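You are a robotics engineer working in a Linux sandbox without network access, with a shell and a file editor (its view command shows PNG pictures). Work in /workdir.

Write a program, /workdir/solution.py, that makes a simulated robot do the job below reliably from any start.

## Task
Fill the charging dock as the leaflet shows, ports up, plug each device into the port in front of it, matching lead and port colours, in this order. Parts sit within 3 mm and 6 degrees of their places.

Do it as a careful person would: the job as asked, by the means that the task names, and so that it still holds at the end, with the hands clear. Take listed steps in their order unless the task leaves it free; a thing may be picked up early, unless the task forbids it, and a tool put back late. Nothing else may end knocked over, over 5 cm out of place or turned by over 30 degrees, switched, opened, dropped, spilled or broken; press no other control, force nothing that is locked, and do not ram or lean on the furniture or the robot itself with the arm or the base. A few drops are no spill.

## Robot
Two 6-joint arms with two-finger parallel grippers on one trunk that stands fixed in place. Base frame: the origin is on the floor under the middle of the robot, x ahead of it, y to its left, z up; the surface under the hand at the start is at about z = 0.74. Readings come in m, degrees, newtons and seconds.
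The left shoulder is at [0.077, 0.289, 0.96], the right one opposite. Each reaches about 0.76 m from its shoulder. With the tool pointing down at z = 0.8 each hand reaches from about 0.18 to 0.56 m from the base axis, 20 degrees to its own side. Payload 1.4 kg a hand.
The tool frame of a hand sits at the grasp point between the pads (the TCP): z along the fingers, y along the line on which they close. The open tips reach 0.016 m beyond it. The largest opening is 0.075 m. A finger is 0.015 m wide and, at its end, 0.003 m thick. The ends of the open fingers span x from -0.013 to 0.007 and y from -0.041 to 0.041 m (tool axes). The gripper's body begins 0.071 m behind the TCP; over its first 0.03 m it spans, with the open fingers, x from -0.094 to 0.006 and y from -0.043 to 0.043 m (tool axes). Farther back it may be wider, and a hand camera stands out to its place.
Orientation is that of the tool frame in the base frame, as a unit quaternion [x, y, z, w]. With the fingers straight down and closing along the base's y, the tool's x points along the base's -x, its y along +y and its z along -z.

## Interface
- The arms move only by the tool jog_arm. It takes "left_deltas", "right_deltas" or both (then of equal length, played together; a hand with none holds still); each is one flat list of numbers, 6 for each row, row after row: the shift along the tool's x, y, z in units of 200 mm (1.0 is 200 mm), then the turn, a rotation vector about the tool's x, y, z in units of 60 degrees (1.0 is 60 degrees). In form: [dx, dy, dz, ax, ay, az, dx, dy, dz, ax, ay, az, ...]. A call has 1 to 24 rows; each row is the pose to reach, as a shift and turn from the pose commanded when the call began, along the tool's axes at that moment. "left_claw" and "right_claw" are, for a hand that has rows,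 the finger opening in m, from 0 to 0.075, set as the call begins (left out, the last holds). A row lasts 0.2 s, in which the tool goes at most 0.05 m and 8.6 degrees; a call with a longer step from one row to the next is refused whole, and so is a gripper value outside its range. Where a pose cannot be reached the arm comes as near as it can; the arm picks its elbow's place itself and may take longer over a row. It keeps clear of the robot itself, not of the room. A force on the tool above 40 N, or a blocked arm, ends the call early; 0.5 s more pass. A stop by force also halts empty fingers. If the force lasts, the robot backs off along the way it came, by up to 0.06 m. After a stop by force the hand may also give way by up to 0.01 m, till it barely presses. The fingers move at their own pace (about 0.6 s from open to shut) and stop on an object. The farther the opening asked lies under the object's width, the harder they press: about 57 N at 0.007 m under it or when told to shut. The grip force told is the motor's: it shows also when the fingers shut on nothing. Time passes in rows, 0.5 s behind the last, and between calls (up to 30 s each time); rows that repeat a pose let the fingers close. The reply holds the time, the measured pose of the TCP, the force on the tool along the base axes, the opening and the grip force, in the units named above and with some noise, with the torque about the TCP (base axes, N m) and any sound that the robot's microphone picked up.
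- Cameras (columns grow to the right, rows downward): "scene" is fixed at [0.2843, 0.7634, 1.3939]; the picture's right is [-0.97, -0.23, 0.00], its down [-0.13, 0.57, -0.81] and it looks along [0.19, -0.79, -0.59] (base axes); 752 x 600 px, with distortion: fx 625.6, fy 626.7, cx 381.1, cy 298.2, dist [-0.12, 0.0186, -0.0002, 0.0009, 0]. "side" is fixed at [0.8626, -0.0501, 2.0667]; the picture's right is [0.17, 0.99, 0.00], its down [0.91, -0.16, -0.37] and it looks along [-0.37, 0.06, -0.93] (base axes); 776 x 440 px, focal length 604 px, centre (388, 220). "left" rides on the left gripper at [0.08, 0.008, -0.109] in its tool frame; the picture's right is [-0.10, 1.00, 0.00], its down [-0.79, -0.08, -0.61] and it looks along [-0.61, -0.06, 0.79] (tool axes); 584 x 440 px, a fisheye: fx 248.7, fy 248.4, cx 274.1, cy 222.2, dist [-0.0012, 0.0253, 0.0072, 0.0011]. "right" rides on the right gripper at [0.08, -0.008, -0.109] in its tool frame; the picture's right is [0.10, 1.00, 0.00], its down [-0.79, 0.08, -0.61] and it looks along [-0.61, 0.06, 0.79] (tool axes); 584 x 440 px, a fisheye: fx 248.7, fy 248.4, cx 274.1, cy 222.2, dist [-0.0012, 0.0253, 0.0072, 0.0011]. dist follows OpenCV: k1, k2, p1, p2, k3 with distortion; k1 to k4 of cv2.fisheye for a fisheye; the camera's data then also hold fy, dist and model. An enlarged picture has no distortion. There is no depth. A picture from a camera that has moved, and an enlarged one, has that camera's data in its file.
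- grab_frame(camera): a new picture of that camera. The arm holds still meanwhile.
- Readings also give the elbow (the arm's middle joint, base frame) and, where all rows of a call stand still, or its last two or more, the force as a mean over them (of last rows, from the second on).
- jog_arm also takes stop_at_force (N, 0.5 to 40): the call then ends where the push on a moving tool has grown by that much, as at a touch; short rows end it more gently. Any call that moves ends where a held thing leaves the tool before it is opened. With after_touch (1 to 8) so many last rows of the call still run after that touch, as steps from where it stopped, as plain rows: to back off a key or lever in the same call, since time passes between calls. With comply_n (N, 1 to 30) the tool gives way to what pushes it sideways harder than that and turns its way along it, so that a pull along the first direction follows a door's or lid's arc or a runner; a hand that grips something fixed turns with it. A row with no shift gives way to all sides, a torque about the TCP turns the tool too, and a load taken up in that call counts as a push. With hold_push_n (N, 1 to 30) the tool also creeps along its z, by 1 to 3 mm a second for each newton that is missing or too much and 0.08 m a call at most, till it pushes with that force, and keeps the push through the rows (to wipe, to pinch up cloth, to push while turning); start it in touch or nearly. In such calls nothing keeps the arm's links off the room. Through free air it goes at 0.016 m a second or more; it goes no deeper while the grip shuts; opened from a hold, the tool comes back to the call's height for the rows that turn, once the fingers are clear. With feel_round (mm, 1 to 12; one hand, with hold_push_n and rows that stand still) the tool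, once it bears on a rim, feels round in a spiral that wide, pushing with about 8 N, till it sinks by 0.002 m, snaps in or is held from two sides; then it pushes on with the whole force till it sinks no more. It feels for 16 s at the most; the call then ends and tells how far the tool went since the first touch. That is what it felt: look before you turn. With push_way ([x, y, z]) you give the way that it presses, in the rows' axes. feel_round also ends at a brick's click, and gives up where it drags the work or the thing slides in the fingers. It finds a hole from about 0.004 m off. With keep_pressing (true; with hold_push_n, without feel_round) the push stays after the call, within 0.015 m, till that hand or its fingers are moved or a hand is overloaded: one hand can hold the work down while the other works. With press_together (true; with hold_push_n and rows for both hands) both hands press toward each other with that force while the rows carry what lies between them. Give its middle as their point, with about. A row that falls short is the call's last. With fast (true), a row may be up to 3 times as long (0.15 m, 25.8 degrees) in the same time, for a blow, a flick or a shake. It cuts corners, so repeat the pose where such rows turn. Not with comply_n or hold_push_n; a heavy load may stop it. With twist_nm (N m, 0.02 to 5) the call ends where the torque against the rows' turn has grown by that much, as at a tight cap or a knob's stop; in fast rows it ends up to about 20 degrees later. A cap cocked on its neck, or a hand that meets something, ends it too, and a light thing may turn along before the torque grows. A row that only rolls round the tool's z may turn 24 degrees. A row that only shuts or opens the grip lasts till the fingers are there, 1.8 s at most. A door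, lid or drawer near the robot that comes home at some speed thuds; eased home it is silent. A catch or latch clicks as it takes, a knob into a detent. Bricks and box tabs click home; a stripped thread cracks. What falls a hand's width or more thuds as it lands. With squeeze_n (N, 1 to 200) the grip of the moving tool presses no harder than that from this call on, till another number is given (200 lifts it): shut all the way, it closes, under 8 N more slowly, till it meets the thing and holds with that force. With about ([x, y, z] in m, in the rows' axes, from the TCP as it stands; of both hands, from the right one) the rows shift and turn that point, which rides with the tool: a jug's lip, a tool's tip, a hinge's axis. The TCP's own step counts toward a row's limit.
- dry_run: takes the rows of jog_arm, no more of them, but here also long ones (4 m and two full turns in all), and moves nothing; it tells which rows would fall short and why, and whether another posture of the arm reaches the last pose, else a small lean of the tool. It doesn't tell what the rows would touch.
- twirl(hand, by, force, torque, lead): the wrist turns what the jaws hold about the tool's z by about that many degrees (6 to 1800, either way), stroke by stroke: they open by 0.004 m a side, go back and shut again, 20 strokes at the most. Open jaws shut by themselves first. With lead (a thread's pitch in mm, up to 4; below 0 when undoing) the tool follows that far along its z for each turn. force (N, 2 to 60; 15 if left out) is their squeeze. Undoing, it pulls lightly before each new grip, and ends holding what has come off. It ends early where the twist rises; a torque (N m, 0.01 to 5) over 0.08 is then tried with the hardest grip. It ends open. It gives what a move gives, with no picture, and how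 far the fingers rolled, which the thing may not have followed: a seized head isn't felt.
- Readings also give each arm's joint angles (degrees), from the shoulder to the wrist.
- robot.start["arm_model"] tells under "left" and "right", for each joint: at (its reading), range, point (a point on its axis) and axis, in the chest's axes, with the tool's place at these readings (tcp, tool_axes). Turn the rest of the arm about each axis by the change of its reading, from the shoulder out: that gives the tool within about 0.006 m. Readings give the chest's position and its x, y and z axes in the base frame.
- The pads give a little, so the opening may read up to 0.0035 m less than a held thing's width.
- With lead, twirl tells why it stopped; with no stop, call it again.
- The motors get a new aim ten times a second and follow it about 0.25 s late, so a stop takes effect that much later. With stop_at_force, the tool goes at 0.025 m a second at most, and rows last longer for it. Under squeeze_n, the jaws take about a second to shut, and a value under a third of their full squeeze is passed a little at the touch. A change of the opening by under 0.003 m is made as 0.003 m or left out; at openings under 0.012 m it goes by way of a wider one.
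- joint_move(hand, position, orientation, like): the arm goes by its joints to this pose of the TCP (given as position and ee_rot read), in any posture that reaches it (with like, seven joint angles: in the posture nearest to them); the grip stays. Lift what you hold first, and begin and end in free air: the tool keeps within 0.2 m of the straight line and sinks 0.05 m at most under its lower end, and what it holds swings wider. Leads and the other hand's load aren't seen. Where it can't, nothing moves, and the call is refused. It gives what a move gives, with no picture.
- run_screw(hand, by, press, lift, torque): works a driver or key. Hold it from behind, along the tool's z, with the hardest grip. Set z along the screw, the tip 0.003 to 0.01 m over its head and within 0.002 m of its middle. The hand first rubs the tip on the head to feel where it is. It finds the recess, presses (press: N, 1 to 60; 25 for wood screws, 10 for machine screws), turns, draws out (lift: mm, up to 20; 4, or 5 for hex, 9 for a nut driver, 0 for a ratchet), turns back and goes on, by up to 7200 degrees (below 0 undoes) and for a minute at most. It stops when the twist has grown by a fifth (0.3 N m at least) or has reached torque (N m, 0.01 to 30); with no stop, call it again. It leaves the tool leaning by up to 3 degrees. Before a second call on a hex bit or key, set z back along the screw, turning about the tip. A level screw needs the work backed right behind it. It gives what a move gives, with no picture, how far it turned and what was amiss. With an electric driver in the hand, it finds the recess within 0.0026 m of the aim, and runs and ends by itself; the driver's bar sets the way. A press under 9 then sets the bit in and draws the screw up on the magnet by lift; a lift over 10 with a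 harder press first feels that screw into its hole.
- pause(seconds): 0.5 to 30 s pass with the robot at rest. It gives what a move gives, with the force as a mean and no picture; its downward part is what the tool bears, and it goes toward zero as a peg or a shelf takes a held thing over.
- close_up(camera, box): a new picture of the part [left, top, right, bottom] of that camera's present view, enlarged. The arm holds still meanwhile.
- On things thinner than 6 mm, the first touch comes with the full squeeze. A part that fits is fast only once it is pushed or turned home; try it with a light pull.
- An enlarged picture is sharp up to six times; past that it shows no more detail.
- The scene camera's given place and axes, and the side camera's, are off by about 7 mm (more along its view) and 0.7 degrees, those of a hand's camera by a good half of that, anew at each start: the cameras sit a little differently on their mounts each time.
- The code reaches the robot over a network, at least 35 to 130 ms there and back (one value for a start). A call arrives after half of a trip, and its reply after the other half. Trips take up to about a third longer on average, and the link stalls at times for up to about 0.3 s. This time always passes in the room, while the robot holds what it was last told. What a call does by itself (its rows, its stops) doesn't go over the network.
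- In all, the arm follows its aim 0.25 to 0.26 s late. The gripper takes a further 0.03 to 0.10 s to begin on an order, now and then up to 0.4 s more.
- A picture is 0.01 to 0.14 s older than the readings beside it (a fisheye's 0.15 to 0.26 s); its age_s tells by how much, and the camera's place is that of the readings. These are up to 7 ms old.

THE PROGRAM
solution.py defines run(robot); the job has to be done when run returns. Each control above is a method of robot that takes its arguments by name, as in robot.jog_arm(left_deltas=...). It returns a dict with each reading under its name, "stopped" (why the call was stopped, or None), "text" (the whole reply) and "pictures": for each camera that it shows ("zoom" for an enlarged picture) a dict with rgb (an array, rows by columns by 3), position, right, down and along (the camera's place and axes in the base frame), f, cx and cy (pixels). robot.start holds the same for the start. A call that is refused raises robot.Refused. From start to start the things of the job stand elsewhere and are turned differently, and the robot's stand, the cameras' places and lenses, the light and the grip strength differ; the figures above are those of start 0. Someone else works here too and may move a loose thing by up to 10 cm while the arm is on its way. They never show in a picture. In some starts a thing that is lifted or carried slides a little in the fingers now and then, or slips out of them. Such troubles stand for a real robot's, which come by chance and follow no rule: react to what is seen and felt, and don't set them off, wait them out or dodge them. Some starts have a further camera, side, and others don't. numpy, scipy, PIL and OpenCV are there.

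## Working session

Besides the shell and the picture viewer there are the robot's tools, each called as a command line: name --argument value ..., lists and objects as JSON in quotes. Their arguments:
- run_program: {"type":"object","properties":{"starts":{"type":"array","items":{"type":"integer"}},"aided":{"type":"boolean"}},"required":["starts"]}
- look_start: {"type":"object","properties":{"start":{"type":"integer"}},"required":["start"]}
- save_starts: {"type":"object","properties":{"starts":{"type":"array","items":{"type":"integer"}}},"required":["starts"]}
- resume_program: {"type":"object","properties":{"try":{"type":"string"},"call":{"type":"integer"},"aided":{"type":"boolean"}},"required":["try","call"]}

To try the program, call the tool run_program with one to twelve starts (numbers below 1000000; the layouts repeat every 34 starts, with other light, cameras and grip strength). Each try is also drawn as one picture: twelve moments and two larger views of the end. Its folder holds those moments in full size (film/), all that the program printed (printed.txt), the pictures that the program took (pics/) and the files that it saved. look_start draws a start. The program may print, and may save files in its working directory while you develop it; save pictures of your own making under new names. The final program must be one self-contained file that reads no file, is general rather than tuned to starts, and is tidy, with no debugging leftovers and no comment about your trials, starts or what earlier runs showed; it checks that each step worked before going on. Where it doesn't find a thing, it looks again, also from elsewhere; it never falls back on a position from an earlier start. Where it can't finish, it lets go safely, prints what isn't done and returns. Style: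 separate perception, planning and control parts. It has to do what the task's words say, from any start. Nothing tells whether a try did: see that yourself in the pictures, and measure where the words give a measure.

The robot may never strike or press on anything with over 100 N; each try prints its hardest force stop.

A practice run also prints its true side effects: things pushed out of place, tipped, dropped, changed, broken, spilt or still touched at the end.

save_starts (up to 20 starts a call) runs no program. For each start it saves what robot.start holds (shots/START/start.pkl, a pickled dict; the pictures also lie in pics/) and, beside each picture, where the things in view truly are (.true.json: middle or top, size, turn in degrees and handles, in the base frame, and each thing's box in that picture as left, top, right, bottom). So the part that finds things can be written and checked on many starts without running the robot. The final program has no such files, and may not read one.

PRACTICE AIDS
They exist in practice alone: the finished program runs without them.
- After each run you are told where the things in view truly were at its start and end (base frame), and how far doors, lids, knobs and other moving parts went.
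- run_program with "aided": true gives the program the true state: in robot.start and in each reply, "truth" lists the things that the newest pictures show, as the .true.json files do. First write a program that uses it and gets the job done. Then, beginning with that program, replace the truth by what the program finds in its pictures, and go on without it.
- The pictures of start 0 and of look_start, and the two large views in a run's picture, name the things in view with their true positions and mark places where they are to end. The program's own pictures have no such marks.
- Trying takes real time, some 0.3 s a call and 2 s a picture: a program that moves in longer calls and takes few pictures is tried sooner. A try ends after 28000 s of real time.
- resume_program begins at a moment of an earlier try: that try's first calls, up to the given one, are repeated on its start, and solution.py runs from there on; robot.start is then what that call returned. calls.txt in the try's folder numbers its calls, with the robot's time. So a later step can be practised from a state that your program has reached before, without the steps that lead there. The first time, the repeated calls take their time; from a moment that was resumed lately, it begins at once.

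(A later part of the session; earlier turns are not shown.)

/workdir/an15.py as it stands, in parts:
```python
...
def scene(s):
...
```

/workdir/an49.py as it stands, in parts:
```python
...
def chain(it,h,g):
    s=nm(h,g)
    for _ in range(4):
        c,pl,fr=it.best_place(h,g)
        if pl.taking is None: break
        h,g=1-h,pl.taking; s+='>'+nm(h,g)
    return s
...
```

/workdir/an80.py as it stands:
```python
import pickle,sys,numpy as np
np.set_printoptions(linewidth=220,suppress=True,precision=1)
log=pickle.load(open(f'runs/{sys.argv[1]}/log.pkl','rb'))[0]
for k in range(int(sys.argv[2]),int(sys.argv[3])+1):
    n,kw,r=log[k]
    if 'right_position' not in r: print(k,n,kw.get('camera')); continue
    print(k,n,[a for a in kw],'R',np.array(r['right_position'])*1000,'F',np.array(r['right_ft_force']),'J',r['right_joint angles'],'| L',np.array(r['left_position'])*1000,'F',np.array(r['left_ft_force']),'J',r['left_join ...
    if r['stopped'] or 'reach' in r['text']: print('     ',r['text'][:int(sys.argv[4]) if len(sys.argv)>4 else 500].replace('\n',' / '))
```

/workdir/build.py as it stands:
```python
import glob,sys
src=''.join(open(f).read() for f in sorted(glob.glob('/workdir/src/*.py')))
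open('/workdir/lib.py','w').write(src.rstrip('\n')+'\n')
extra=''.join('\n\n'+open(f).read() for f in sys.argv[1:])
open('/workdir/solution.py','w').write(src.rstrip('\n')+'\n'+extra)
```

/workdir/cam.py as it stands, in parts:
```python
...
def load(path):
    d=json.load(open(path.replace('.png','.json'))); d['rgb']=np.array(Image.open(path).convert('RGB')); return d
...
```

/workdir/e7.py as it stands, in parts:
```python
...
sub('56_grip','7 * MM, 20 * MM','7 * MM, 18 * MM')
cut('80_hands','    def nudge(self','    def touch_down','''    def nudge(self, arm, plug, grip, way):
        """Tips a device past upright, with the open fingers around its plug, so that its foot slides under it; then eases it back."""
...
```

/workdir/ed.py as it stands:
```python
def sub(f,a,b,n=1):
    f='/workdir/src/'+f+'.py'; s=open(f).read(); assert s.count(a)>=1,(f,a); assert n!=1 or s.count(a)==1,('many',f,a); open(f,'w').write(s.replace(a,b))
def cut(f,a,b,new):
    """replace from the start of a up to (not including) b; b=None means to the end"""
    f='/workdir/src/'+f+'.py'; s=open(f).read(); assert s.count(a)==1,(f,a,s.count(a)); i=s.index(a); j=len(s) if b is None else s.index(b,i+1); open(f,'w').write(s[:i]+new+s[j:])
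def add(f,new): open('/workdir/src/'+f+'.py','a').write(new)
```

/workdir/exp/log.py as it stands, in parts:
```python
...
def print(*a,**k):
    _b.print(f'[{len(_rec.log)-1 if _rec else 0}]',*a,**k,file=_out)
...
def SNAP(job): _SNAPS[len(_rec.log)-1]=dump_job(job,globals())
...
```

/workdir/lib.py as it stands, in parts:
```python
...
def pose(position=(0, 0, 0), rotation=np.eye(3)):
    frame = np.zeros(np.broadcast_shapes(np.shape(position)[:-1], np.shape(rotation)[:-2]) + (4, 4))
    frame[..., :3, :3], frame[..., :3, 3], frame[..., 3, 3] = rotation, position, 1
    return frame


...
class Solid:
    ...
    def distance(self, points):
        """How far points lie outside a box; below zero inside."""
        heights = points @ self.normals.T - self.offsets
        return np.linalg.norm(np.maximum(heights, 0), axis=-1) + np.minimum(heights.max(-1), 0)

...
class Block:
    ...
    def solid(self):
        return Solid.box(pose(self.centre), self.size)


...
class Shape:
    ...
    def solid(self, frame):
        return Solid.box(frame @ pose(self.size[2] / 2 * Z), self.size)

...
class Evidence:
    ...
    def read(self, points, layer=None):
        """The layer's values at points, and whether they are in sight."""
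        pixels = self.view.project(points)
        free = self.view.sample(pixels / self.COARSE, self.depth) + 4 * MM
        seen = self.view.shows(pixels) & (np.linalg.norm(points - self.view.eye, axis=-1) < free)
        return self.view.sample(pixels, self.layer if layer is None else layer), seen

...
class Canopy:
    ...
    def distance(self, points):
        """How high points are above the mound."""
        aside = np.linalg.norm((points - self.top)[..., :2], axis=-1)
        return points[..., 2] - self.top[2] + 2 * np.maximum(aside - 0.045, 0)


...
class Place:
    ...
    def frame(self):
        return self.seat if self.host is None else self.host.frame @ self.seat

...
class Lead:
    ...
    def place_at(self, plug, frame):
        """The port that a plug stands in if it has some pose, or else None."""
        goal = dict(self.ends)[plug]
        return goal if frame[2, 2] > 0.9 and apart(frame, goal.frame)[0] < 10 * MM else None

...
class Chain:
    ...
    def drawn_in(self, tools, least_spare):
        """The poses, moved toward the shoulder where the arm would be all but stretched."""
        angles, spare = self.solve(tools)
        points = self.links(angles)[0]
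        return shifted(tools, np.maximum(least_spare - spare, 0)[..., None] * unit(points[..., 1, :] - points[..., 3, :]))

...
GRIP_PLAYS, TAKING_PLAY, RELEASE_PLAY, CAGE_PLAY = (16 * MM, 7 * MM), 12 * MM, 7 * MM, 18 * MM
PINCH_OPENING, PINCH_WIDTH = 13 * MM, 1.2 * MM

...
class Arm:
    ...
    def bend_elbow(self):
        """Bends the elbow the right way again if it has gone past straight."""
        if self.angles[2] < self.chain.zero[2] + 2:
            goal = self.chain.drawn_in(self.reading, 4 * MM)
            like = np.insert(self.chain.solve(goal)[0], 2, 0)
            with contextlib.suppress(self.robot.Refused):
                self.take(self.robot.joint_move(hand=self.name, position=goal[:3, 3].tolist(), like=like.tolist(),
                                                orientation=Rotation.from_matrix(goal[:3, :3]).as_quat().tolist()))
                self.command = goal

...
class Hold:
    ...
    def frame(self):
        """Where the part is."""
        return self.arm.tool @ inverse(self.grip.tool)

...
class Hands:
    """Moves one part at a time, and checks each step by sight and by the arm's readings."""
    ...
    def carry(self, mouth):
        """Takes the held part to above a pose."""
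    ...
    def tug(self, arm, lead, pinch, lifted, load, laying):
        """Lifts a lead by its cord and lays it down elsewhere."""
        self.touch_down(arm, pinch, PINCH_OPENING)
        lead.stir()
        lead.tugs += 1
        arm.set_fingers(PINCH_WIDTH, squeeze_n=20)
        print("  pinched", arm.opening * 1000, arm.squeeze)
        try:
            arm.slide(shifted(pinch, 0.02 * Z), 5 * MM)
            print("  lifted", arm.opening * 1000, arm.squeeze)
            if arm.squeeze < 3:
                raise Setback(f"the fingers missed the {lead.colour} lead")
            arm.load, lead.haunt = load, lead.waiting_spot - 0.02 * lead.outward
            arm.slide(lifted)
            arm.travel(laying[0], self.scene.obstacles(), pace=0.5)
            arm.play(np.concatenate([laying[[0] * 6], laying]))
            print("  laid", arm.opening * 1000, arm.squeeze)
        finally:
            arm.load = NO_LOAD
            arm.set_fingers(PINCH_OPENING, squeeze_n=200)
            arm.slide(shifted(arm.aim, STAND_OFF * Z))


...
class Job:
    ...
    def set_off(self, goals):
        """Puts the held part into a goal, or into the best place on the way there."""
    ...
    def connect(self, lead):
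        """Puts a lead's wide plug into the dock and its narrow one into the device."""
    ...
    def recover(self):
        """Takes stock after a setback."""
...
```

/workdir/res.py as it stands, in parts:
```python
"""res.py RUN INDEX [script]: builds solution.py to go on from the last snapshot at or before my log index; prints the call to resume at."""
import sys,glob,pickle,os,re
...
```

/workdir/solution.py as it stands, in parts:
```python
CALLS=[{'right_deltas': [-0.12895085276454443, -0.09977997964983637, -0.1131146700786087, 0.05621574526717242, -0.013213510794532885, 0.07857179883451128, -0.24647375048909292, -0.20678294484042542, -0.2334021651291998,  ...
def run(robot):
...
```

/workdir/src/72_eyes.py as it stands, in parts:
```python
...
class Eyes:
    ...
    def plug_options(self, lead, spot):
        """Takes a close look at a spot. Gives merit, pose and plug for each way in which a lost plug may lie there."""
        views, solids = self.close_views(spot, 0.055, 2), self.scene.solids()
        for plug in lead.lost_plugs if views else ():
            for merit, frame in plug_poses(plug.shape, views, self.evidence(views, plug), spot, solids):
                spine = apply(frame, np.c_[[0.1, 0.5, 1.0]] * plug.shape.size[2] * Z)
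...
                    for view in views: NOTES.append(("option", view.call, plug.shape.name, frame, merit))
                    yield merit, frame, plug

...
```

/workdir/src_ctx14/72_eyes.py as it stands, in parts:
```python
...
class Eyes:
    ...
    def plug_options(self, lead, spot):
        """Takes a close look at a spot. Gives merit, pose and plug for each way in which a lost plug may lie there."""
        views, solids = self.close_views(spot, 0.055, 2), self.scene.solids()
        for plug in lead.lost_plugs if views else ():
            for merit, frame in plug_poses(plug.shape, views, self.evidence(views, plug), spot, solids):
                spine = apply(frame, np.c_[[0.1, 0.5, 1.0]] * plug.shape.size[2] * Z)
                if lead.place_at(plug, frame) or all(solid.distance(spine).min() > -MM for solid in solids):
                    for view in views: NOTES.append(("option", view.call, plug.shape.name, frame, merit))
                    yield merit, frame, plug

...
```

View /workdir/pics/a.png

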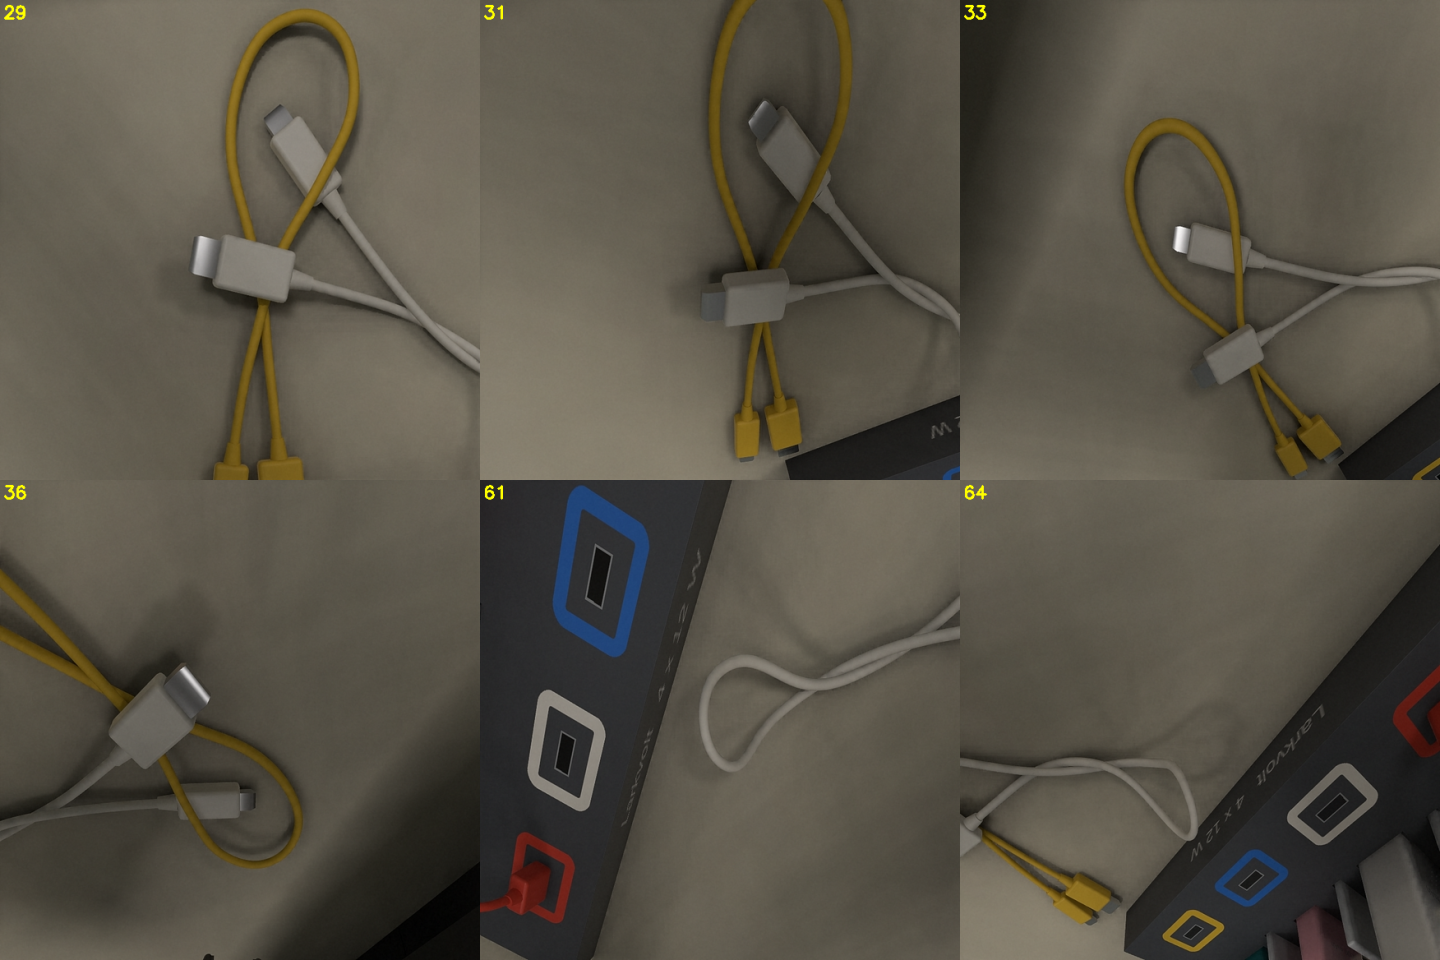

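```bash
cd /workdir && python3 - <<'E'
from ed import *
s=open('src/72_eyes.py').read()
if 'spine[:, 2]' not in s:
    sub('72_eyes','''                if lead.place_at(plug, frame) or all(solid.distance(spine).min() > -MM for solid in solids):''',
'''                room = np.min([spine[:, 2] - TABLE_Z + 2 * MM] + [solid.distance(spine) for solid in solids])
                if lead.place_at(plug, frame) or room > -MM:''')
import pickle
log=pickle.load(open('runs/036_start70/log.pkl','rb'))[0]
calls=[kw for n,kw,r in log[570:592] if n=='jog_arm']
for kw in calls:
    if kw.pop('squeeze_n',None)==20: kw['right_claw']=0.0022
open('solution.py','w').write(f'''CALLS={calls!r}
def run(robot):
    for k,kw in enumerate(CALLS):
        r=robot.jog_arm(**kw)
        if k>len(CALLS)-11: print(k,r['right_position'],r['right_width'],r['right_finger_force'],r['stopped'])
        if k in (len(CALLS)-9,len(CALLS)-7,len(CALLS)-4,len(CALLS)-1): robot.close_up(camera='right',box=[230,140,350,250])
''')
E
```

```text
(no output)
```

resume_program --try "036_start70" --call 569

```text
start 70: the program ran to its end; ended at 1143 s after 23 calls; force stops 0; side effects: none; picture: runs/039_start70/film.png
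truly, at the start (base frame, m): dock divider middle [0.486, 0.382, 0.775], turned -80.0 degrees; dock divider middle [0.492, 0.347, 0.775], turned -80.0 degrees; dock divider middle [0.498, 0.311, 0.775], turned -80.0 degrees; dock divider middle [0.505, 0.276, 0.775], turned -80.0 degrees; dock divider middle [0.511, 0.24, 0.775], turned -80.0 degrees; small phone middle [0.517, 0.205, 0.807], turned -80.0 degrees; big battery pack middle [0.331, 0.143, 0.792], turned -44.0 degrees; slim battery pack middle [0.357, 0.226, 0.786], turned 11.0 degrees; pocket speaker middle [0.619, 0.077, 0.78], turned -170.0 degrees; short red lead middle [0.286, -0.195, 0.742]; wide red plug middle [0.319, -0.099, 0.744], turned -30.0 degrees; narrow red plug middle [0.352, -0.119, 0.744], turned -30.0 degrees; short white lead middle [0.636, -0.247, 0.743]; wide white plug middle [0.643, -0.144, 0.744], turned -11.0 degrees; narrow white plug middle [0.669, -0.155, 0.744], turned -9.0 degrees; short blue lead middle [0.453, -0.293, 0.742]
truly, at the end (base frame, m): dock divider middle [0.502, 0.0, 0.79], turned -90.0 degrees; dock divider middle [0.502, -0.056, 0.79], turned -90.0 degrees; dock divider middle [0.502, -0.112, 0.79], turned -90.0 degrees; dock divider middle [0.502, 0.056, 0.79], turned -90.0 degrees; dock divider middle [0.502, 0.112, 0.79], turned 90.0 degrees; small phone middle [0.502, 0.084, 0.816], turned -90.0 degrees; big battery pack middle [0.502, 0.027, 0.806], turned -90.0 degrees; slim battery pack middle [0.502, -0.028, 0.8], turned 90.0 degrees; pocket speaker middle [0.502, -0.084, 0.794], turned 90.0 degrees; short red lead middle [0.493, 0.119, 0.86]; wide red plug middle [0.432, 0.084, 0.785], turned 90.0 degrees; narrow red plug middle [0.502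, 0.084, 0.888], turned 90.0 degrees; short white lead middle [0.317, -0.055, 0.742]; wide white plug middle [0.247, -0.132, 0.744], turned 132.0 degrees; narrow white plug middle [0.237, -0.107, 0.744], turned 135.0 degrees; short blue lead middle [0.453, -0.293, 0.742]
9 [0.6098, -0.3066, 0.7566] 0.0147 0.0 None
10 [0.611, -0.3062, 0.7565] 0.003 8.8 None
11 [0.609, -0.3061, 0.7747] 0.003 9.3 None
12 [0.6099, -0.3053, 0.9757] 0.003 8.9 None
13 [0.4058, -0.1852, 1.0016] 0.003 9.2 None
14 [0.2119, -0.134, 0.9723] 0.003 9.4 None
15 [0.2601, -0.0979, 0.8772] 0.003 9.3 None
16 [0.3717, -0.0205, 0.7744] 0.003 8.4 None
17 [0.3718, -0.0207, 0.7741] 0.0131 0.1 None
18 [0.372, -0.0208, 0.8077] 0.0131 0.1 None
```

```bash
cd /workdir && cat > solution.py <<'E'
def run(robot):
    for ask in (1.4,1.6,1.8,2.0,2.2,2.6,3.0):
        robot.jog_arm(right_deltas=[0]*18,right_claw=0.013,left_deltas=[0]*18,left_claw=0.013)
        r=robot.jog_arm(right_deltas=[0]*24,right_claw=ask/1000,left_deltas=[0]*24,left_claw=ask/1000)
        print(ask,r['right_width'],r['right_finger_force'],r['left_width'],r['left_finger_force'])
E
```

```text
(no output)
```

resume_program --try "036_start74" --call 1

```text
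start 74: the program ran to its end; ended at 23 s after 14 calls; force stops 0; side effects: none; picture: runs/040_start74/film.png
truly, at the start (base frame, m): dock divider middle [0.392, 0.164, 0.775], turned -82.0 degrees; dock divider middle [0.397, 0.129, 0.775], turned -82.0 degrees; dock divider middle [0.402, 0.093, 0.775], turned -82.0 degrees; dock divider middle [0.407, 0.057, 0.775], turned -82.0 degrees; dock divider middle [0.412, 0.022, 0.775], turned -82.0 degrees; small phone middle [0.417, -0.014, 0.807], turned -82.0 degrees; big battery pack middle [0.502, 0.075, 0.792], turned 157.0 degrees; slim battery pack middle [0.623, -0.28, 0.786], turned -106.0 degrees; pocket speaker middle [0.466, 0.233, 0.78], turned -13.0 degrees; short red lead middle [0.375, -0.553, 0.742]; wide red plug middle [0.384, -0.452, 0.744], turned -17.0 degrees; narrow red plug middle [0.42, -0.464, 0.744], turned -17.0 degrees; short white lead middle [0.658, -0.447, 0.742]; wide white plug middle [0.66, -0.345, 0.744], turned -12.0 degrees; narrow white plug middle [0.696, -0.354, 0.744], turned -12.0 degrees; short blue lead middle [0.556, -0.446, 0.742]
truly, at the end (base frame, m): dock divider middle [0.392, 0.164, 0.775], turned -82.0 degrees; dock divider middle [0.397, 0.129, 0.775], turned -82.0 degrees; dock divider middle [0.402, 0.093, 0.775], turned -82.0 degrees; dock divider middle [0.407, 0.057, 0.775], turned -82.0 degrees; dock divider middle [0.412, 0.022, 0.775], turned -82.0 degrees; small phone middle [0.417, -0.014, 0.807], turned -82.0 degrees; big battery pack middle [0.502, 0.075, 0.792], turned 157.0 degrees; slim battery pack middle [0.623, -0.28, 0.786], turned -106.0 degrees; pocket speaker middle [0.466, 0.233, 0.78], turned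 -13.0 degrees; short red lead middle [0.375, -0.553, 0.742]; wide red plug middle [0.384, -0.452, 0.744], turned -17.0 degrees; narrow red plug middle [0.42, -0.464, 0.744], turned -17.0 degrees; short white lead middle [0.658, -0.447, 0.742]; wide white plug middle [0.66, -0.345, 0.744], turned -12.0 degrees; narrow white plug middle [0.696, -0.354, 0.744], turned -12.0 degrees; short blue lead middle [0.556, -0.446, 0.742]
1.4 0.0 40.8 0.0 41.1
1.6 0.002 0.1 0.002 0.0
1.8 0.002 0.2 0.002 0.1
2.0 0.002 0.1 0.002 0.0
2.2 0.002 0.1 0.002 0.0
2.6 0.002 0.0 0.002 0.0
3.0 0.004 0.0 0.004 0.2
```

resume_program --try "036_start79" --call 1

```text
start 79: the program ran to its end; ended at 24 s after 14 calls; force stops 0; side effects: none; picture: runs/041_start79/film.png
truly, at the start (base frame, m): dock divider middle [0.406, 0.357, 0.775], turned -102.0 degrees; dock divider middle [0.398, 0.322, 0.775], turned -102.0 degrees; dock divider middle [0.39, 0.287, 0.775], turned -102.0 degrees; dock divider middle [0.382, 0.252, 0.775], turned -102.0 degrees; dock divider middle [0.375, 0.217, 0.775], turned -102.0 degrees; small phone middle [0.367, 0.181, 0.807], turned -102.0 degrees; big battery pack middle [0.614, 0.264, 0.792], turned 106.0 degrees; slim battery pack middle [0.639, -0.03, 0.786], turned -139.0 degrees; pocket speaker middle [0.566, 0.139, 0.78], turned 164.0 degrees; short red lead middle [0.445, -0.317, 0.744]; wide red plug middle [0.385, -0.238, 0.744], turned 28.0 degrees; narrow red plug middle [0.416, -0.221, 0.744], turned 25.0 degrees; short white lead middle [0.605, -0.213, 0.742]; wide white plug middle [0.587, -0.113, 0.744], turned 0.0 degrees; narrow white plug middle [0.625, -0.115, 0.744], turned 0.0 degrees; short blue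 lead middle [0.479, -0.298, 0.742]
truly, at the end (base frame, m): dock divider middle [0.406, 0.357, 0.775], turned -102.0 degrees; dock divider middle [0.398, 0.322, 0.775], turned -102.0 degrees; dock divider middle [0.39, 0.287, 0.775], turned -102.0 degrees; dock divider middle [0.382, 0.252, 0.775], turned -102.0 degrees; dock divider middle [0.375, 0.217, 0.775], turned -102.0 degrees; small phone middle [0.367, 0.181, 0.807], turned -102.0 degrees; big battery pack middle [0.614, 0.264, 0.792], turned 106.0 degrees; slim battery pack middle [0.639, -0.03, 0.786], turned -139.0 degrees; pocket speaker middle [0.566, 0.139, 0.78], turned 164.0 degrees; short red lead middle [0.445, -0.317, 0.744]; wide red plug middle [0.385, -0.238, 0.744], turned 28.0 degrees; narrow red plug middle [0.416, -0.221, 0.744], turned 25.0 degrees; short white lead middle [0.605, -0.213, 0.742]; wide white plug middle [0.587, -0.113, 0.744], turned 0.0 degrees; narrow white plug middle [0.625, -0.115, 0.744], turned 0.0 degrees; short blue lead middle [0.479, -0.298, 0.742]
1.4 0.0 43.1 0.0 42.6
1.6 0.0021 0.1 0.0021 0.1
1.8 0.0021 0.1 0.0021 0.1
2.0 0.0021 0.1 0.0021 0.0
2.2 0.0021 0.1 0.0021 0.0
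2.6 0.0021 0.0 0.0021 0.1
3.0 0.004 0.1 0.004 0.0
```

```bash
cd /workdir && python3 - <<'E'
from ed import *
sub('56_grip','13 * MM, 1.2 * MM','13 * MM, 2 * MM')
sub('80_hands','PINCH_WIDTH, squeeze_n=20','PINCH_WIDTH')
sub('80_hands','PINCH_OPENING, squeeze_n=200','PINCH_OPENING')
E
cat > exp/t_lead.py <<'E'
def go(job,robot):
    lead=next(l for l in job.scene.leads if l.open_ends)
    for _ in range(3):
        try:
            job.connect(lead); break
        except Setback as e:
            print('SETBACK',e)
            with contextlib.suppress(Setback): job.recover()
    SNAP(job)
E
python3 res.py 036_start80 725 exp/t_lead.py | cut -c1-400; grep -n "^\[7[12][0-9]\]" runs/036_start80/out.txt | cut -c1-170
```

```text
036_start80 index 725 call 725 snaps [67, 75, 158, 166, 193, 202, 219, 227, 245, 250, 256, 285, 294, 402, 411, 431, 438, 463, 471, 488, 498, 520, 529, 545, 554, 577, 586, 603, 620, 656, 665, 703, 713, 717, 721, 725, 729, 733, 737, 741, 745, 749, 753, 760]
502:[711]   gripped 6.8999999999999995 7.5 [1.3 0.5 1.6]
503:[713]   examine 6.9 [0.76] [ 0.74 -0.13 -1.49 -0.96 -3.07  4.76]
504:[713] PUT 0.6 True [549.26 -18.33 871.5 ]
505:[714] SETBACK the right arm was stopped: stopped in row 15 (right hand): the force on the tool passed its limit at 40 N (the readings are from after the stop); the co
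506:[716]   examine 6.9 [0.66] [-0.1  -0.04  0.02 -0.03 -0.02 -1.01]
507:[716] ASIDE narrow red plug 0.6 [265.24 -90.32 746.45] [ 0.87 -0.5   0.  ]
508:[717] PUT 0.6 True [549.26 -18.33 871.5 ]
509:[718] SETBACK the right arm was stopped: stopped in row 3 (right hand): the force on the tool passed its limit at 40 N (the readings are from after the stop); the com
510:[720]   examine 6.9 [0.7] [ 0.05 -0.14 -0.02 -0.12 -0.27  0.78]
511:[720] ASIDE narrow red plug 0.7 [265.24 -90.32 746.45] [ 0.87 -0.5   0.  ]
512:[721] PUT 0.6 True [549.26 -18.33 871.5 ]
513:[722] SETBACK the right arm was stopped: stopped in row 3 (right hand): the force on the tool passed its limit at 40 N (the readings are from after the stop); the com
514:[724]   examine 6.9 [0.74] [-0.07  0.31  0.17 -1.12 -0.6  -1.24]
515:[724] ASIDE narrow red plug 0.7 [265.24 -90.32 746.45] [ 0.87 -0.5   0.  ]
516:[725] PUT 0.7 True [549.26 -18.33 871.5 ]
517:[726] SETBACK the right arm was stopped: out of reach
518:[728]   examine 6.9 [0.72] [-0.26 -0.19  0.12 -1.44  3.22 -1.47]
519:[728] ASIDE narrow red plug 0.7 [265.24 -90.32 746.45] [ 0.87 -0.5   0.  ]
520:[729] PUT 1.1 True [549.26 -18.33 871.5 ]
```

```bash
cd /workdir && python3 res.py 036_start80 717 exp/t_lead.py | cut -c1-40
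```

```text
036_start80 index 717 call 717 snaps [67
```

resume_program --try "036_start80" --call 717

```text
start 80: the program ran to its end; ended at 1412 s after 68 calls; force stops 7, the hardest at 40 N; side effects: none; picture: runs/042_start80/film.png
truly, at the start (base frame, m): dock divider middle [0.446, 0.276, 0.775], turned -63.0 degrees; dock divider middle [0.462, 0.244, 0.775], turned -63.0 degrees; dock divider middle [0.479, 0.213, 0.775], turned -63.0 degrees; dock divider middle [0.495, 0.181, 0.775], turned -63.0 degrees; dock divider middle [0.512, 0.149, 0.775], turned -63.0 degrees; small phone middle [0.529, 0.117, 0.807], turned -63.0 degrees; big battery pack middle [0.395, -0.125, 0.792], turned 173.0 degrees; slim battery pack middle [0.426, -0.006, 0.786], turned -95.0 degrees; pocket speaker middle [0.654, 0.097, 0.78], turned -177.0 degrees; short red lead middle [0.304, -0.351, 0.742]; wide red plug middle [0.33, -0.253, 0.744], turned -25.0 degrees; narrow red plug middle [0.363, -0.27, 0.744], turned -25.0 degrees; short white lead middle [0.665, -0.399, 0.742]; wide white plug middle [0.712, -0.309, 0.744], turned -39.0 degrees; narrow white plug middle [0.741, -0.334, 0.744], turned -39.0 degrees; short blue lead middle [0.611, -0.324, 0.743]
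truly, at the end (base frame, m): dock divider middle [0.552, -0.044, 0.79], turned -90.0 degrees; dock divider middle [0.552, -0.1, 0.79], turned -90.0 degrees; dock divider middle [0.552, -0.156, 0.79], turned -90.0 degrees; dock divider middle [0.552, -0.212, 0.79], turned -90.0 degrees; dock divider middle [0.552, 0.012, 0.79], turned -90.0 degrees; small phone middle [0.552, -0.016, 0.816], turned -90.0 degrees; big battery pack middle [0.551, -0.072, 0.806], turned 90.0 degrees; slim battery pack middle [0.552, -0.128, 0.8], turned -91.0 degrees; pocket speaker middle [0.552, -0.184, 0.794], turned 90.0 degrees; short red lead middle [0.552, 0.015, 0.868]; wide red plug middle [0.482, -0.016, 0.785], turned 89.0 degrees; narrow red plug middle [0.552, -0.016, 0.888], turned 90.0 degrees; short white lead middle [0.665, -0.399, 0.742]; wide white plug middle [0.712, -0.309, 0.744], turned -39.0 degrees; narrow white plug middle [0.741, -0.334, 0.744], turned -39.0 degrees; short blue lead middle [0.611, -0.324, 0.743]
]   press 5 0 [-0.15 -1.38  1.52 -0.29 -0.11  0.04] [ 0.2 -0.4  7. ] set()
[63]   press 10 0 [ 1.46 -2.46 -5.23 -0.67 -0.57 -0.16] [ 0.4 -1.1 13.6] {'snap'}
[66]   down [-0.8  -0.33 -0.17 -0.19  0.19 -0.01] [ 5.1 -5.6  0.5] True
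[68] real 201 cpu 32
```

```bash
cd /workdir && grep -v "home\|anchor" runs/042_*/out.txt | cut -c1-170 | head -50; python3 an80.py 042_start80 0 3 | cut -c1-200
```

```text
[0] PUT 0.6 True [549.26 -18.33 871.5 ]
[2] SETBACK the right arm was stopped: out of reach
[4]   examine 6.9 [0.81] [-0.01  0.04  0.    0.11  0.23  0.43]
[4] ASIDE narrow red plug 0.6 [265.24 -90.32 746.45] [ 0.87 -0.5   0.  ]
[6] PUT 0.6 True [549.26 -18.33 871.5 ]
[8] SETBACK the right arm was stopped: stopped in row 2 (right hand): the force on the tool passed its limit at 40 N (the readings are from after the stop); the commanded
[10]   examine 6.9 [0.74] [-0.29  0.07  0.01  0.11  1.39 -3.37]
[10] ASIDE narrow red plug 0.5 [265.24 -90.32 746.45] [ 0.87 -0.5   0.  ]
[22]   spot red [ 366.07 -111.69  755.25]
[26]   plug narrow red plug 1.58 [ 363.66 -122.83  753.52] [ 0.51  0.85 -0.15] 0.24
[26] PICK narrow red plug 16.6 right [ 58.77 -28.51   0.  ] 0.016
[29]   measure narrow red plug 0.64 102 0.83 [ -0.64   0.87  -2.39   3.13  -2.7  -13.91]
[33]   gripped 6.8999999999999995 7.5 [-0.2  0.4  0.8]
[35]   examine 6.9 [0.54] [ 0.  0.  0. -0.  0. -0.]
[35] PUT 9.7 False [330.02  -3.04 930.  ]
[35] PASS right [0.7  0.66 0.27] [11.24 -0.   32.81] [-0.8  0.  -0.6]
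[39]   offered 0.85 63 [ 1.2   4.37  0.44 -0.51 -1.69  1.51]
[41]   offered 0.8 64 [-0.51 -1.44  0.09  0.21 -0.55  0.02]
[43]   taken 12.200000000000001 12.9 [ 0.  -0.3  0.6]
[46]   examine 12.2 [0.83] [-0.11  0.03 -0.19  0.09  0.14 -0.07]
[46] PUT 0.3 True [549.26 -18.33 871.5 ]
[48]   WATCH 34 34 [-0.15 -0.85  0.5 ] -0.36
[51]    socket 0.95 4 [-1.1 -0.1]
[51]   gauge narrow red plug 1 0.74 84 0.73 [-0.05 -0.11  0.01 -0.02  0.05  0.13]
[52]    socket 1.0 4 [-0.24  0.68]
[52]   side 0.65 54 [-1.64  0.11 -0.49 -0.03 -0.59  0.01]
[52]   align [-1.78 -0.69  7.97  0.04 -1.04 -0.02]
[57]    socket 0.77 4 [-0.45  0.5 ]
[57]   gauge narrow red plug 1 0.79 89 0.72 [0.12 0.   0.13 0.1  0.02 0.06]
[58]    socket 1.0 3 [-0.2   0.65]
[58]   side 0.73 59 [-0.69  0.05 -0.16  0.   -0.12  0.02]
[60]   TRY 0 True 1.0 False
[61]   dip [-1.43  0.48  6.79  0.32  0.29 -0.02] [-0.2 -0.7  1.5]
[62]   press 5 0 [-0.15 -1.38  1.52 -0.29 -0.11  0.04] [ 0.2 -0.4  7. ] set()
[63]   press 10 0 [ 1.46 -2.46 -5.23 -0.67 -0.57 -0.16] [ 0.4 -1.1 13.6] {'snap'}
[66]   down [-0.8  -0.33 -0.17 -0.19  0.19 -0.01] [ 5.1 -5.6  0.5] True
[68] real 201 cpu 32
0 start [] R [457.7  69.1 937.1] F [24.6 11.1 13.2] J [34.5, 72.7, 0.0, 2.8, 83.7, 55.0, -27.4] | L [247.6 513.2 992.3] F [-1.7 -2.  -1.7] J [-47.4, 4.8, 0.0, 95.9, 71.8, 87.3, -18.5]
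      t: 1265.5 / left_position: [0.2476, 0.5132, 0.9923] / left_ee_rot: [-0.247, 0.966, 0.017, 0.068] / left_ft_force: [-1.7, -2.0, -1.7] / left_moment: [0.0, -0.01, -0.01] / left_width: 0.0469 / lef
1 joint_move ['hand', 'position', 'like', 'orientation'] R [453.9  67.  931.1] F [-1.8 -1.1 -3.4] J [34.6, 73.1, 0.0, 3.2, 84.5, 55.0, -27.4] | L [247.6 513.2 992.4] F [-0.6 -1.2 -0.4] J [-47.4, 4.7, 
      t: 1266.9 / left_position: [0.2476, 0.5132, 0.9924] / left_ee_rot: [-0.247, 0.966, 0.017, 0.068] / left_ft_force: [-0.6, -1.2, -0.4] / left_moment: [0.01, 0.0, 0.03] / left_width: 0.0469 / left_
2 jog_arm ['right_deltas'] R [474.4  54.1 926.5] F [22.2  9.4 12.1] J [32.1, 73.8, 0.0, 3.0, 83.2, 53.6, -32.1] | L [247.6 513.2 992.3] F [-1.4 -0.6  0. ] J [-47.4, 4.7, 0.0, 96.0, 71.8, 87.3, -18.5]
      t: 1268.1 / left_position: [0.2476, 0.5132, 0.9923] / left_ee_rot: [-0.247, 0.966, 0.017, 0.068] / left_ft_force: [-1.4, -0.6, 0.0] / left_moment: [-0.02, -0.03, 0.01] / left_width: 0.0469 / lef
3 jog_arm ['right_deltas', 'right_claw'] R [474.5  54.1 926.8] F [16.1  6.1  7.5] J [32.1, 73.8, 0.0, 3.0, 83.2, 53.6, -32.1] | L [247.6 513.2 992.3] F [ 0.  -0.8 -0.4] J [-47.4, 4.7, 0.0, 96.0, 71.8,
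```

```bash
cd /workdir && python3 - <<'E'
import pickle,numpy as np
log=pickle.load(open('runs/042_start80/log.pkl','rb'))[0]
for k in range(0,16):
    n,kw,r=log[k]
    if 'right_joint angles' in r: print(k,n,np.round(kw.get('like',[]),1),r['right_joint angles'],r['right_ft_force'],r['t'],(r['text'].split('\n')[-1][:200] if n=='joint_move' else (r['stopped'] or '')[:60]))
    else: print(k,n,r.get('refused'))
E
```

```text
0 start [] [34.5, 72.7, 0.0, 2.8, 83.7, 55.0, -27.4] [24.6, 11.1, 13.2] 1265.5 stopped in row 3 (right hand): the force on the tool passed 
1 joint_move [ 34.5  60.3   0.   28.1  70.8  55.  -27.4] [34.6, 73.1, 0.0, 3.2, 84.5, 55.0, -27.4] [-1.8, -1.1, -3.4] 1266.9 stopped (right hand): the force on the tool passed its limit at 40 N (the readings are from after the stop); the commanded pose is now the measured one
2 jog_arm [] [32.1, 73.8, 0.0, 3.0, 83.2, 53.6, -32.1] [22.2, 9.4, 12.1] 1268.1 
3 jog_arm [] [32.1, 73.8, 0.0, 3.0, 83.2, 53.6, -32.1] [16.1, 6.1, 7.5] 1269.5 
4 close_up None
5 joint_move [ 32.1  61.6   0.   28.1  70.4  53.6 -32.1] [32.1, 74.5, 0.0, 3.0, 84.2, 53.6, -32.2] [14.4, 5.7, 6.6] 1271.9 stopped (right hand): the force on the tool passed its limit at 40 N (the readings are from after the stop); the commanded pose is now the measured one
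6 jog_arm [] [31.9, 76.2, 0.0, 3.1, 86.7, 54.1, -29.9] [11.4, 4.8, 4.3] 1274.4 stopped in row 2 (right hand): the force on the tool passed 
7 joint_move [ 31.9  64.    0.   28.1  74.   54.1 -29.9] [31.9, 77.5, 0.0, 3.1, 88.4, 54.1, -29.9] [12.4, 5.1, 4.6] 1276.1 stopped (right hand): the force on the tool passed its limit at 40 N (the readings are from after the stop); the commanded pose is now the measured one
8 jog_arm [] [31.4, 77.2, 0.0, 5.7, 87.4, 53.9, -30.8] [3.8, 1.3, 3.1] 1277.5 stopped in row 2 (right hand): the force on the tool passed 
9 jog_arm [] [31.4, 78.1, 0.0, 3.8, 88.5, 53.9, -30.7] [3.3, 0.9, 1.2] 1279.0 
10 close_up None
11 joint_move [ 31.4  66.2   0.   28.1  76.1  53.9 -30.8] [31.3, 78.1, 0.0, 3.7, 88.7, 53.9, -30.8] [-2.5, -0.3, -0.2] 1281.0 stops so far: 7, the hardest at 40 N
12 jog_arm [] [27.0, 42.4, 0.0, 67.9, 70.2, 61.6, 16.9] [4.6, 1.6, 0.0] 1284.9 
13 jog_arm [] [20.9, 52.7, 0.0, 94.4, 60.9, 62.7, 43.3] [-0.5, -0.2, 1.3] 1287.9 
14 jog_arm [] [20.6, 55.9, 0.0, 93.5, 61.1, 60.3, 43.3] [5.5, -3.4, 13.5] 1290.1 
15 jog_arm [] [20.9, 56.6, 0.0, 93.5, 60.1, 61.1, 43.3] [2.7, -0.1, 5.3] 1291.8 
```

```bash
cd /workdir && python3 - <<'E'
from ed import *
sub('70_arm','self.chain.drawn_in(self.reading, 4 * MM)','self.chain.drawn_in(self.reading, 22 * MM)')
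E
cat > exp/t_elbow.py <<'E'
def go(job,robot):
    lead=job.scene.leads[0]
    job.hands.put=lambda place,frame: job.hands.carry(frame@pose(place.depth*Z))
    job.set_off([lead.socket])
E
python3 res.py 036_start80 717 exp/t_elbow.py | cut -c1-40
```

```text
036_start80 index 717 call 717 snaps [67
```

resume_program --try "036_start80" --call 717

```text
start 80: the program ran to its end; ended at 1266 s after 0 calls; force stops 2, the hardest at 40 N; side effects: cd red lead c is still touched; picture: runs/043_start80/film.png
truly, at the start (base frame, m): dock divider middle [0.446, 0.276, 0.775], turned -63.0 degrees; dock divider middle [0.462, 0.244, 0.775], turned -63.0 degrees; dock divider middle [0.479, 0.213, 0.775], turned -63.0 degrees; dock divider middle [0.495, 0.181, 0.775], turned -63.0 degrees; dock divider middle [0.512, 0.149, 0.775], turned -63.0 degrees; small phone middle [0.529, 0.117, 0.807], turned -63.0 degrees; big battery pack middle [0.395, -0.125, 0.792], turned 173.0 degrees; slim battery pack middle [0.426, -0.006, 0.786], turned -95.0 degrees; pocket speaker middle [0.654, 0.097, 0.78], turned -177.0 degrees; short red lead middle [0.304, -0.351, 0.742]; wide red plug middle [0.33, -0.253, 0.744], turned -25.0 degrees; narrow red plug middle [0.363, -0.27, 0.744], turned -25.0 degrees; short white lead middle [0.665, -0.399, 0.742]; wide white plug middle [0.712, -0.309, 0.744], turned -39.0 degrees; narrow white plug middle [0.741, -0.334, 0.744], turned -39.0 degrees; short blue lead middle [0.611, -0.324, 0.743]
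truly, at the end (base frame, m): dock divider middle [0.552, -0.044, 0.79], turned -90.0 degrees; dock divider middle [0.552, -0.1, 0.79], turned -90.0 degrees; dock divider middle [0.552, -0.156, 0.79], turned -90.0 degrees; dock divider middle [0.552, -0.212, 0.79], turned -90.0 degrees; dock divider middle [0.552, 0.012, 0.79], turned -90.0 degrees; small phone middle [0.552, -0.016, 0.816], turned -90.0 degrees; big battery pack middle [0.551, -0.072, 0.806], turned 90.0 degrees; slim battery pack middle [0.552, -0.128, 0.8], turned -91.0 degrees; pocket speaker middle [0.552, -0.184, 0.794], turned 90.0 degrees; short red lead middle [0.522, 0.047, 0.896]; wide red plug middle [0.482, -0.016, 0.785], turned 90.0 degrees; narrow red plug middle [0.455, 0.082, 0.919], turned 100.0 degrees; short white lead middle [0.665, -0.399, 0.742]; wide white plug middle [0.712, -0.309, 0.744], turned -39.0 degrees; narrow white plug middle [0.741, -0.334, 0.744], turned -39.0 degrees; short blue lead middle [0.611, -0.324, 0.743]
tion.py", line 3378, in dump_job
    f=_io.BytesIO(); P(f,2).dump(job); return _b64.b85encode(_zl.compress(f.getvalue(),9)).decode()
                     ~~~~~~~~~~~^^^^^
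AttributeError: Can't get local object 'go.<locals>.<lambda>'
[0] real 0 cpu 0
```

```bash
cd /workdir && python3 - <<'E'
import pickle,numpy as np
log=pickle.load(open('runs/043_start80/log.pkl','rb'))[0]
for k in range(len(log)):
    n,kw,r=log[k]
    if 'right_joint angles' in r: print(k,n,np.round(kw.get('like',[]),1),r['right_joint angles'],r['right_position'],r['right_ft_force'],r['t'],(r['text'].split('\n')[-1][:200] if n=='joint_move' else (r['stopped'] or '')[:60]))
    else: print(k,n,r.get('refused'))
E
```

```text
0 start [] [34.5, 72.7, 0.0, 2.8, 83.7, 55.0, -27.4] [0.4577, 0.0691, 0.9371] [24.6, 11.1, 13.2] 1265.5 stopped in row 3 (right hand): the force on the tool passed 
```

```bash
cd /workdir && cat > exp/t_elbow.py <<'E'
def go(job,robot):
    lead=job.scene.leads[0]
    Hands.put=lambda s,place,frame: s.carry(frame@pose(place.depth*Z))
    job.set_off([lead.socket])
E
python3 res.py 036_start80 717 exp/t_elbow.py | cut -c1-40
```

```text
036_start80 index 717 call 717 snaps [67
```

resume_program --try "036_start80" --call 717

```text
start 80: the program ran to its end; ended at 1268 s after 2 calls; force stops 3, the hardest at 40 N; side effects: cd red lead c is still touched; picture: runs/044_start80/film.png
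truly, at the start (base frame, m): dock divider middle [0.446, 0.276, 0.775], turned -63.0 degrees; dock divider middle [0.462, 0.244, 0.775], turned -63.0 degrees; dock divider middle [0.479, 0.213, 0.775], turned -63.0 degrees; dock divider middle [0.495, 0.181, 0.775], turned -63.0 degrees; dock divider middle [0.512, 0.149, 0.775], turned -63.0 degrees; small phone middle [0.529, 0.117, 0.807], turned -63.0 degrees; big battery pack middle [0.395, -0.125, 0.792], turned 173.0 degrees; slim battery pack middle [0.426, -0.006, 0.786], turned -95.0 degrees; pocket speaker middle [0.654, 0.097, 0.78], turned -177.0 degrees; short red lead middle [0.304, -0.351, 0.742]; wide red plug middle [0.33, -0.253, 0.744], turned -25.0 degrees; narrow red plug middle [0.363, -0.27, 0.744], turned -25.0 degrees; short white lead middle [0.665, -0.399, 0.742]; wide white plug middle [0.712, -0.309, 0.744], turned -39.0 degrees; narrow white plug middle [0.741, -0.334, 0.744], turned -39.0 degrees; short blue lead middle [0.611, -0.324, 0.743]
truly, at the end (base frame, m): dock divider middle [0.552, -0.044, 0.79], turned -90.0 degrees; dock divider middle [0.552, -0.1, 0.79], turned -90.0 degrees; dock divider middle [0.552, -0.156, 0.79], turned -90.0 degrees; dock divider middle [0.552, -0.212, 0.79], turned -90.0 degrees; dock divider middle [0.552, 0.012, 0.79], turned -90.0 degrees; small phone middle [0.552, -0.016, 0.816], turned -90.0 degrees; big battery pack middle [0.551, -0.072, 0.806], turned 90.0 degrees; slim battery pack middle [0.552, -0.128, 0.8], turned -91.0 degrees; pocket speaker middle [0.552, -0.184, 0.794], turned 90.0 degrees; short red lead middle [0.54, 0.026, 0.887]; wide red plug middle [0.482, -0.016, 0.785], turned 90.0 degrees; narrow red plug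 middle [0.485, 0.05, 0.9], turned 100.0 degrees; short white lead middle [0.665, -0.399, 0.742]; wide white plug middle [0.712, -0.309, 0.744], turned -39.0 degrees; narrow white plug middle [0.741, -0.334, 0.744], turned -39.0 degrees; short blue lead middle [0.611, -0.324, 0.743]
d'] or 'out of reach'}")
<run_path>.Setback: the right arm was stopped: stopped in row 4 (right hand): the force on the tool passed its limit at 40 N (the readings are from after the stop); the commanded pose is now the measured one
[2] real 5 cpu 0
```

```bash
cd /workdir && python3 - <<'E'
import pickle,numpy as np
log=pickle.load(open('runs/044_start80/log.pkl','rb'))[0]
for k in range(len(log)):
    n,kw,r=log[k]
    if 'right_joint angles' in r: print(k,n,np.round(kw.get('like',[]),1),r['right_joint angles'],r['right_position'],r['right_ft_force'],r['t'],(r['text'].split('\n')[-1][:200] if n=='joint_move' else (r['stopped'] or '')[:60]))
    else: print(k,n,r.get('refused'))
E
```

```text
0 start [] [34.5, 72.7, 0.0, 2.8, 83.7, 55.0, -27.4] [0.4577, 0.0691, 0.9371] [24.6, 11.1, 13.2] 1265.5 stopped in row 3 (right hand): the force on the tool passed 
1 joint_move [ 34.5  50.9   0.   47.4  60.9  55.  -27.4] [34.6, 73.0, 0.0, 3.7, 85.7, 54.8, -28.6] [0.4495, 0.064, 0.9284] [-2.6, -1.5, -3.6] 1266.9 stopped (right hand): the force on the tool passed its limit at 40 N (the readings are from after the stop); the commanded pose is now the measured one
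2 jog_arm [] [29.9, 74.8, 0.0, 3.1, 83.7, 52.0, -37.2] [0.4862, 0.0388, 0.9175] [14.3, 5.1, 6.3] 1268.4 stopped in row 4 (right hand): the force on the tool passed 
```

```bash
cd /workdir && cat > exp/t_elbow.py <<'E'
def go(job,robot):
    arm=job.arms[1]
    for _ in range(4): arm.bend_elbow()
E
cat > an89.py <<'E'
import pickle,numpy as np,sys,glob
log=pickle.load(open(glob.glob(f'runs/{sys.argv[1]}_*')[0]+'/log.pkl','rb'))[0]
for k in range(len(log)):
    n,kw,r=log[k]
    if 'right_joint angles' in r: print(k,n,np.round(kw.get('like',[]),1),r['right_joint angles'],r['right_position'],r['right_ft_force'],r['t'],(r['stopped'] or '')[:90])
    else: print(k,n,r.get('refused'))
E
python3 res.py 036_start80 717 exp/t_elbow.py | cut -c1-40
```

```text
036_start80 index 717 call 717 snaps [67
```

resume_program --try "036_start80" --call 717

```text
start 80: the program ran to its end; ended at 1271 s after 4 calls; force stops 4, the hardest at 40 N; side effects: cd red lead c is still touched; picture: runs/045_start80/film.png
truly, at the start (base frame, m): dock divider middle [0.446, 0.276, 0.775], turned -63.0 degrees; dock divider middle [0.462, 0.244, 0.775], turned -63.0 degrees; dock divider middle [0.479, 0.213, 0.775], turned -63.0 degrees; dock divider middle [0.495, 0.181, 0.775], turned -63.0 degrees; dock divider middle [0.512, 0.149, 0.775], turned -63.0 degrees; small phone middle [0.529, 0.117, 0.807], turned -63.0 degrees; big battery pack middle [0.395, -0.125, 0.792], turned 173.0 degrees; slim battery pack middle [0.426, -0.006, 0.786], turned -95.0 degrees; pocket speaker middle [0.654, 0.097, 0.78], turned -177.0 degrees; short red lead middle [0.304, -0.351, 0.742]; wide red plug middle [0.33, -0.253, 0.744], turned -25.0 degrees; narrow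 red plug middle [0.363, -0.27, 0.744], turned -25.0 degrees; short white lead middle [0.665, -0.399, 0.742]; wide white plug middle [0.712, -0.309, 0.744], turned -39.0 degrees; narrow white plug middle [0.741, -0.334, 0.744], turned -39.0 degrees; short blue lead middle [0.611, -0.324, 0.743]
truly, at the end (base frame, m): dock divider middle [0.552, -0.044, 0.79], turned -90.0 degrees; dock divider middle [0.552, -0.1, 0.79], turned -90.0 degrees; dock divider middle [0.552, -0.156, 0.79], turned -90.0 degrees; dock divider middle [0.552, -0.212, 0.79], turned -90.0 degrees; dock divider middle [0.552, 0.012, 0.79], turned -90.0 degrees; small phone middle [0.552, -0.016, 0.816], turned -90.0 degrees; big battery pack middle [0.551, -0.072, 0.806], turned 90.0 degrees; slim battery pack middle [0.552, -0.128, 0.8], turned -91.0 degrees; pocket speaker middle [0.552, -0.184, 0.794], turned 90.0 degrees; short red lead middle [0.513, 0.049, 0.88]; wide red plug middle [0.482, -0.016, 0.785], turned 90.0 degrees; narrow red plug middle [0.43, 0.062, 0.892], turned 110.0 degrees; short white lead middle [0.665, -0.399, 0.742]; wide white plug middle [0.712, -0.309, 0.744], turned -39.0 degrees; narrow white plug middle [0.741, -0.334, 0.744], turned -39.0 degrees; short blue lead middle [0.611, -0.324, 0.743]
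[4] real 10 cpu 0
```

```bash
cd /workdir && python3 an89.py 045
```

```text
0 start [] [34.5, 72.7, 0.0, 2.8, 83.7, 55.0, -27.4] [0.4577, 0.0691, 0.9371] [24.6, 11.1, 13.2] 1265.5 stopped in row 3 (right hand): the force on the tool passed its limit at 40 N (the reading
1 joint_move [ 34.5  50.9   0.   47.4  60.9  55.  -27.4] [34.5, 72.8, 0.0, 3.6, 84.9, 55.0, -28.2] [0.4528, 0.0656, 0.9314] [-3.1, -1.8, -4.0] 1266.8 stopped (right hand): the force on the tool passed its limit at 40 N (the readings are fro
2 joint_move [ 34.6  51.4   0.   47.4  62.4  55.  -28.1] [34.5, 72.7, 0.0, 5.6, 86.3, 55.0, -29.1] [0.4456, 0.0601, 0.9218] [-3.1, -1.0, -3.8] 1268.2 stopped (right hand): the force on the tool passed its limit at 40 N (the readings are fro
3 joint_move [ 34.6  52.3   0.   47.4  65.   54.9 -29.2] [34.6, 74.6, 0.0, 3.1, 88.8, 55.0, -29.2] [0.4401, 0.0567, 0.9158] [7.0, 2.4, 2.5] 1269.6 stopped (right hand): the force on the tool passed its limit at 40 N (the readings are fro
4 joint_move [ 34.6  52.9   0.   47.4  66.2  55.1 -29.1] [34.7, 72.4, 0.0, 8.7, 88.5, 55.0, -30.7] [0.4338, 0.052, 0.9111] [-1.9, 0.2, -3.0] 1271.0 
```

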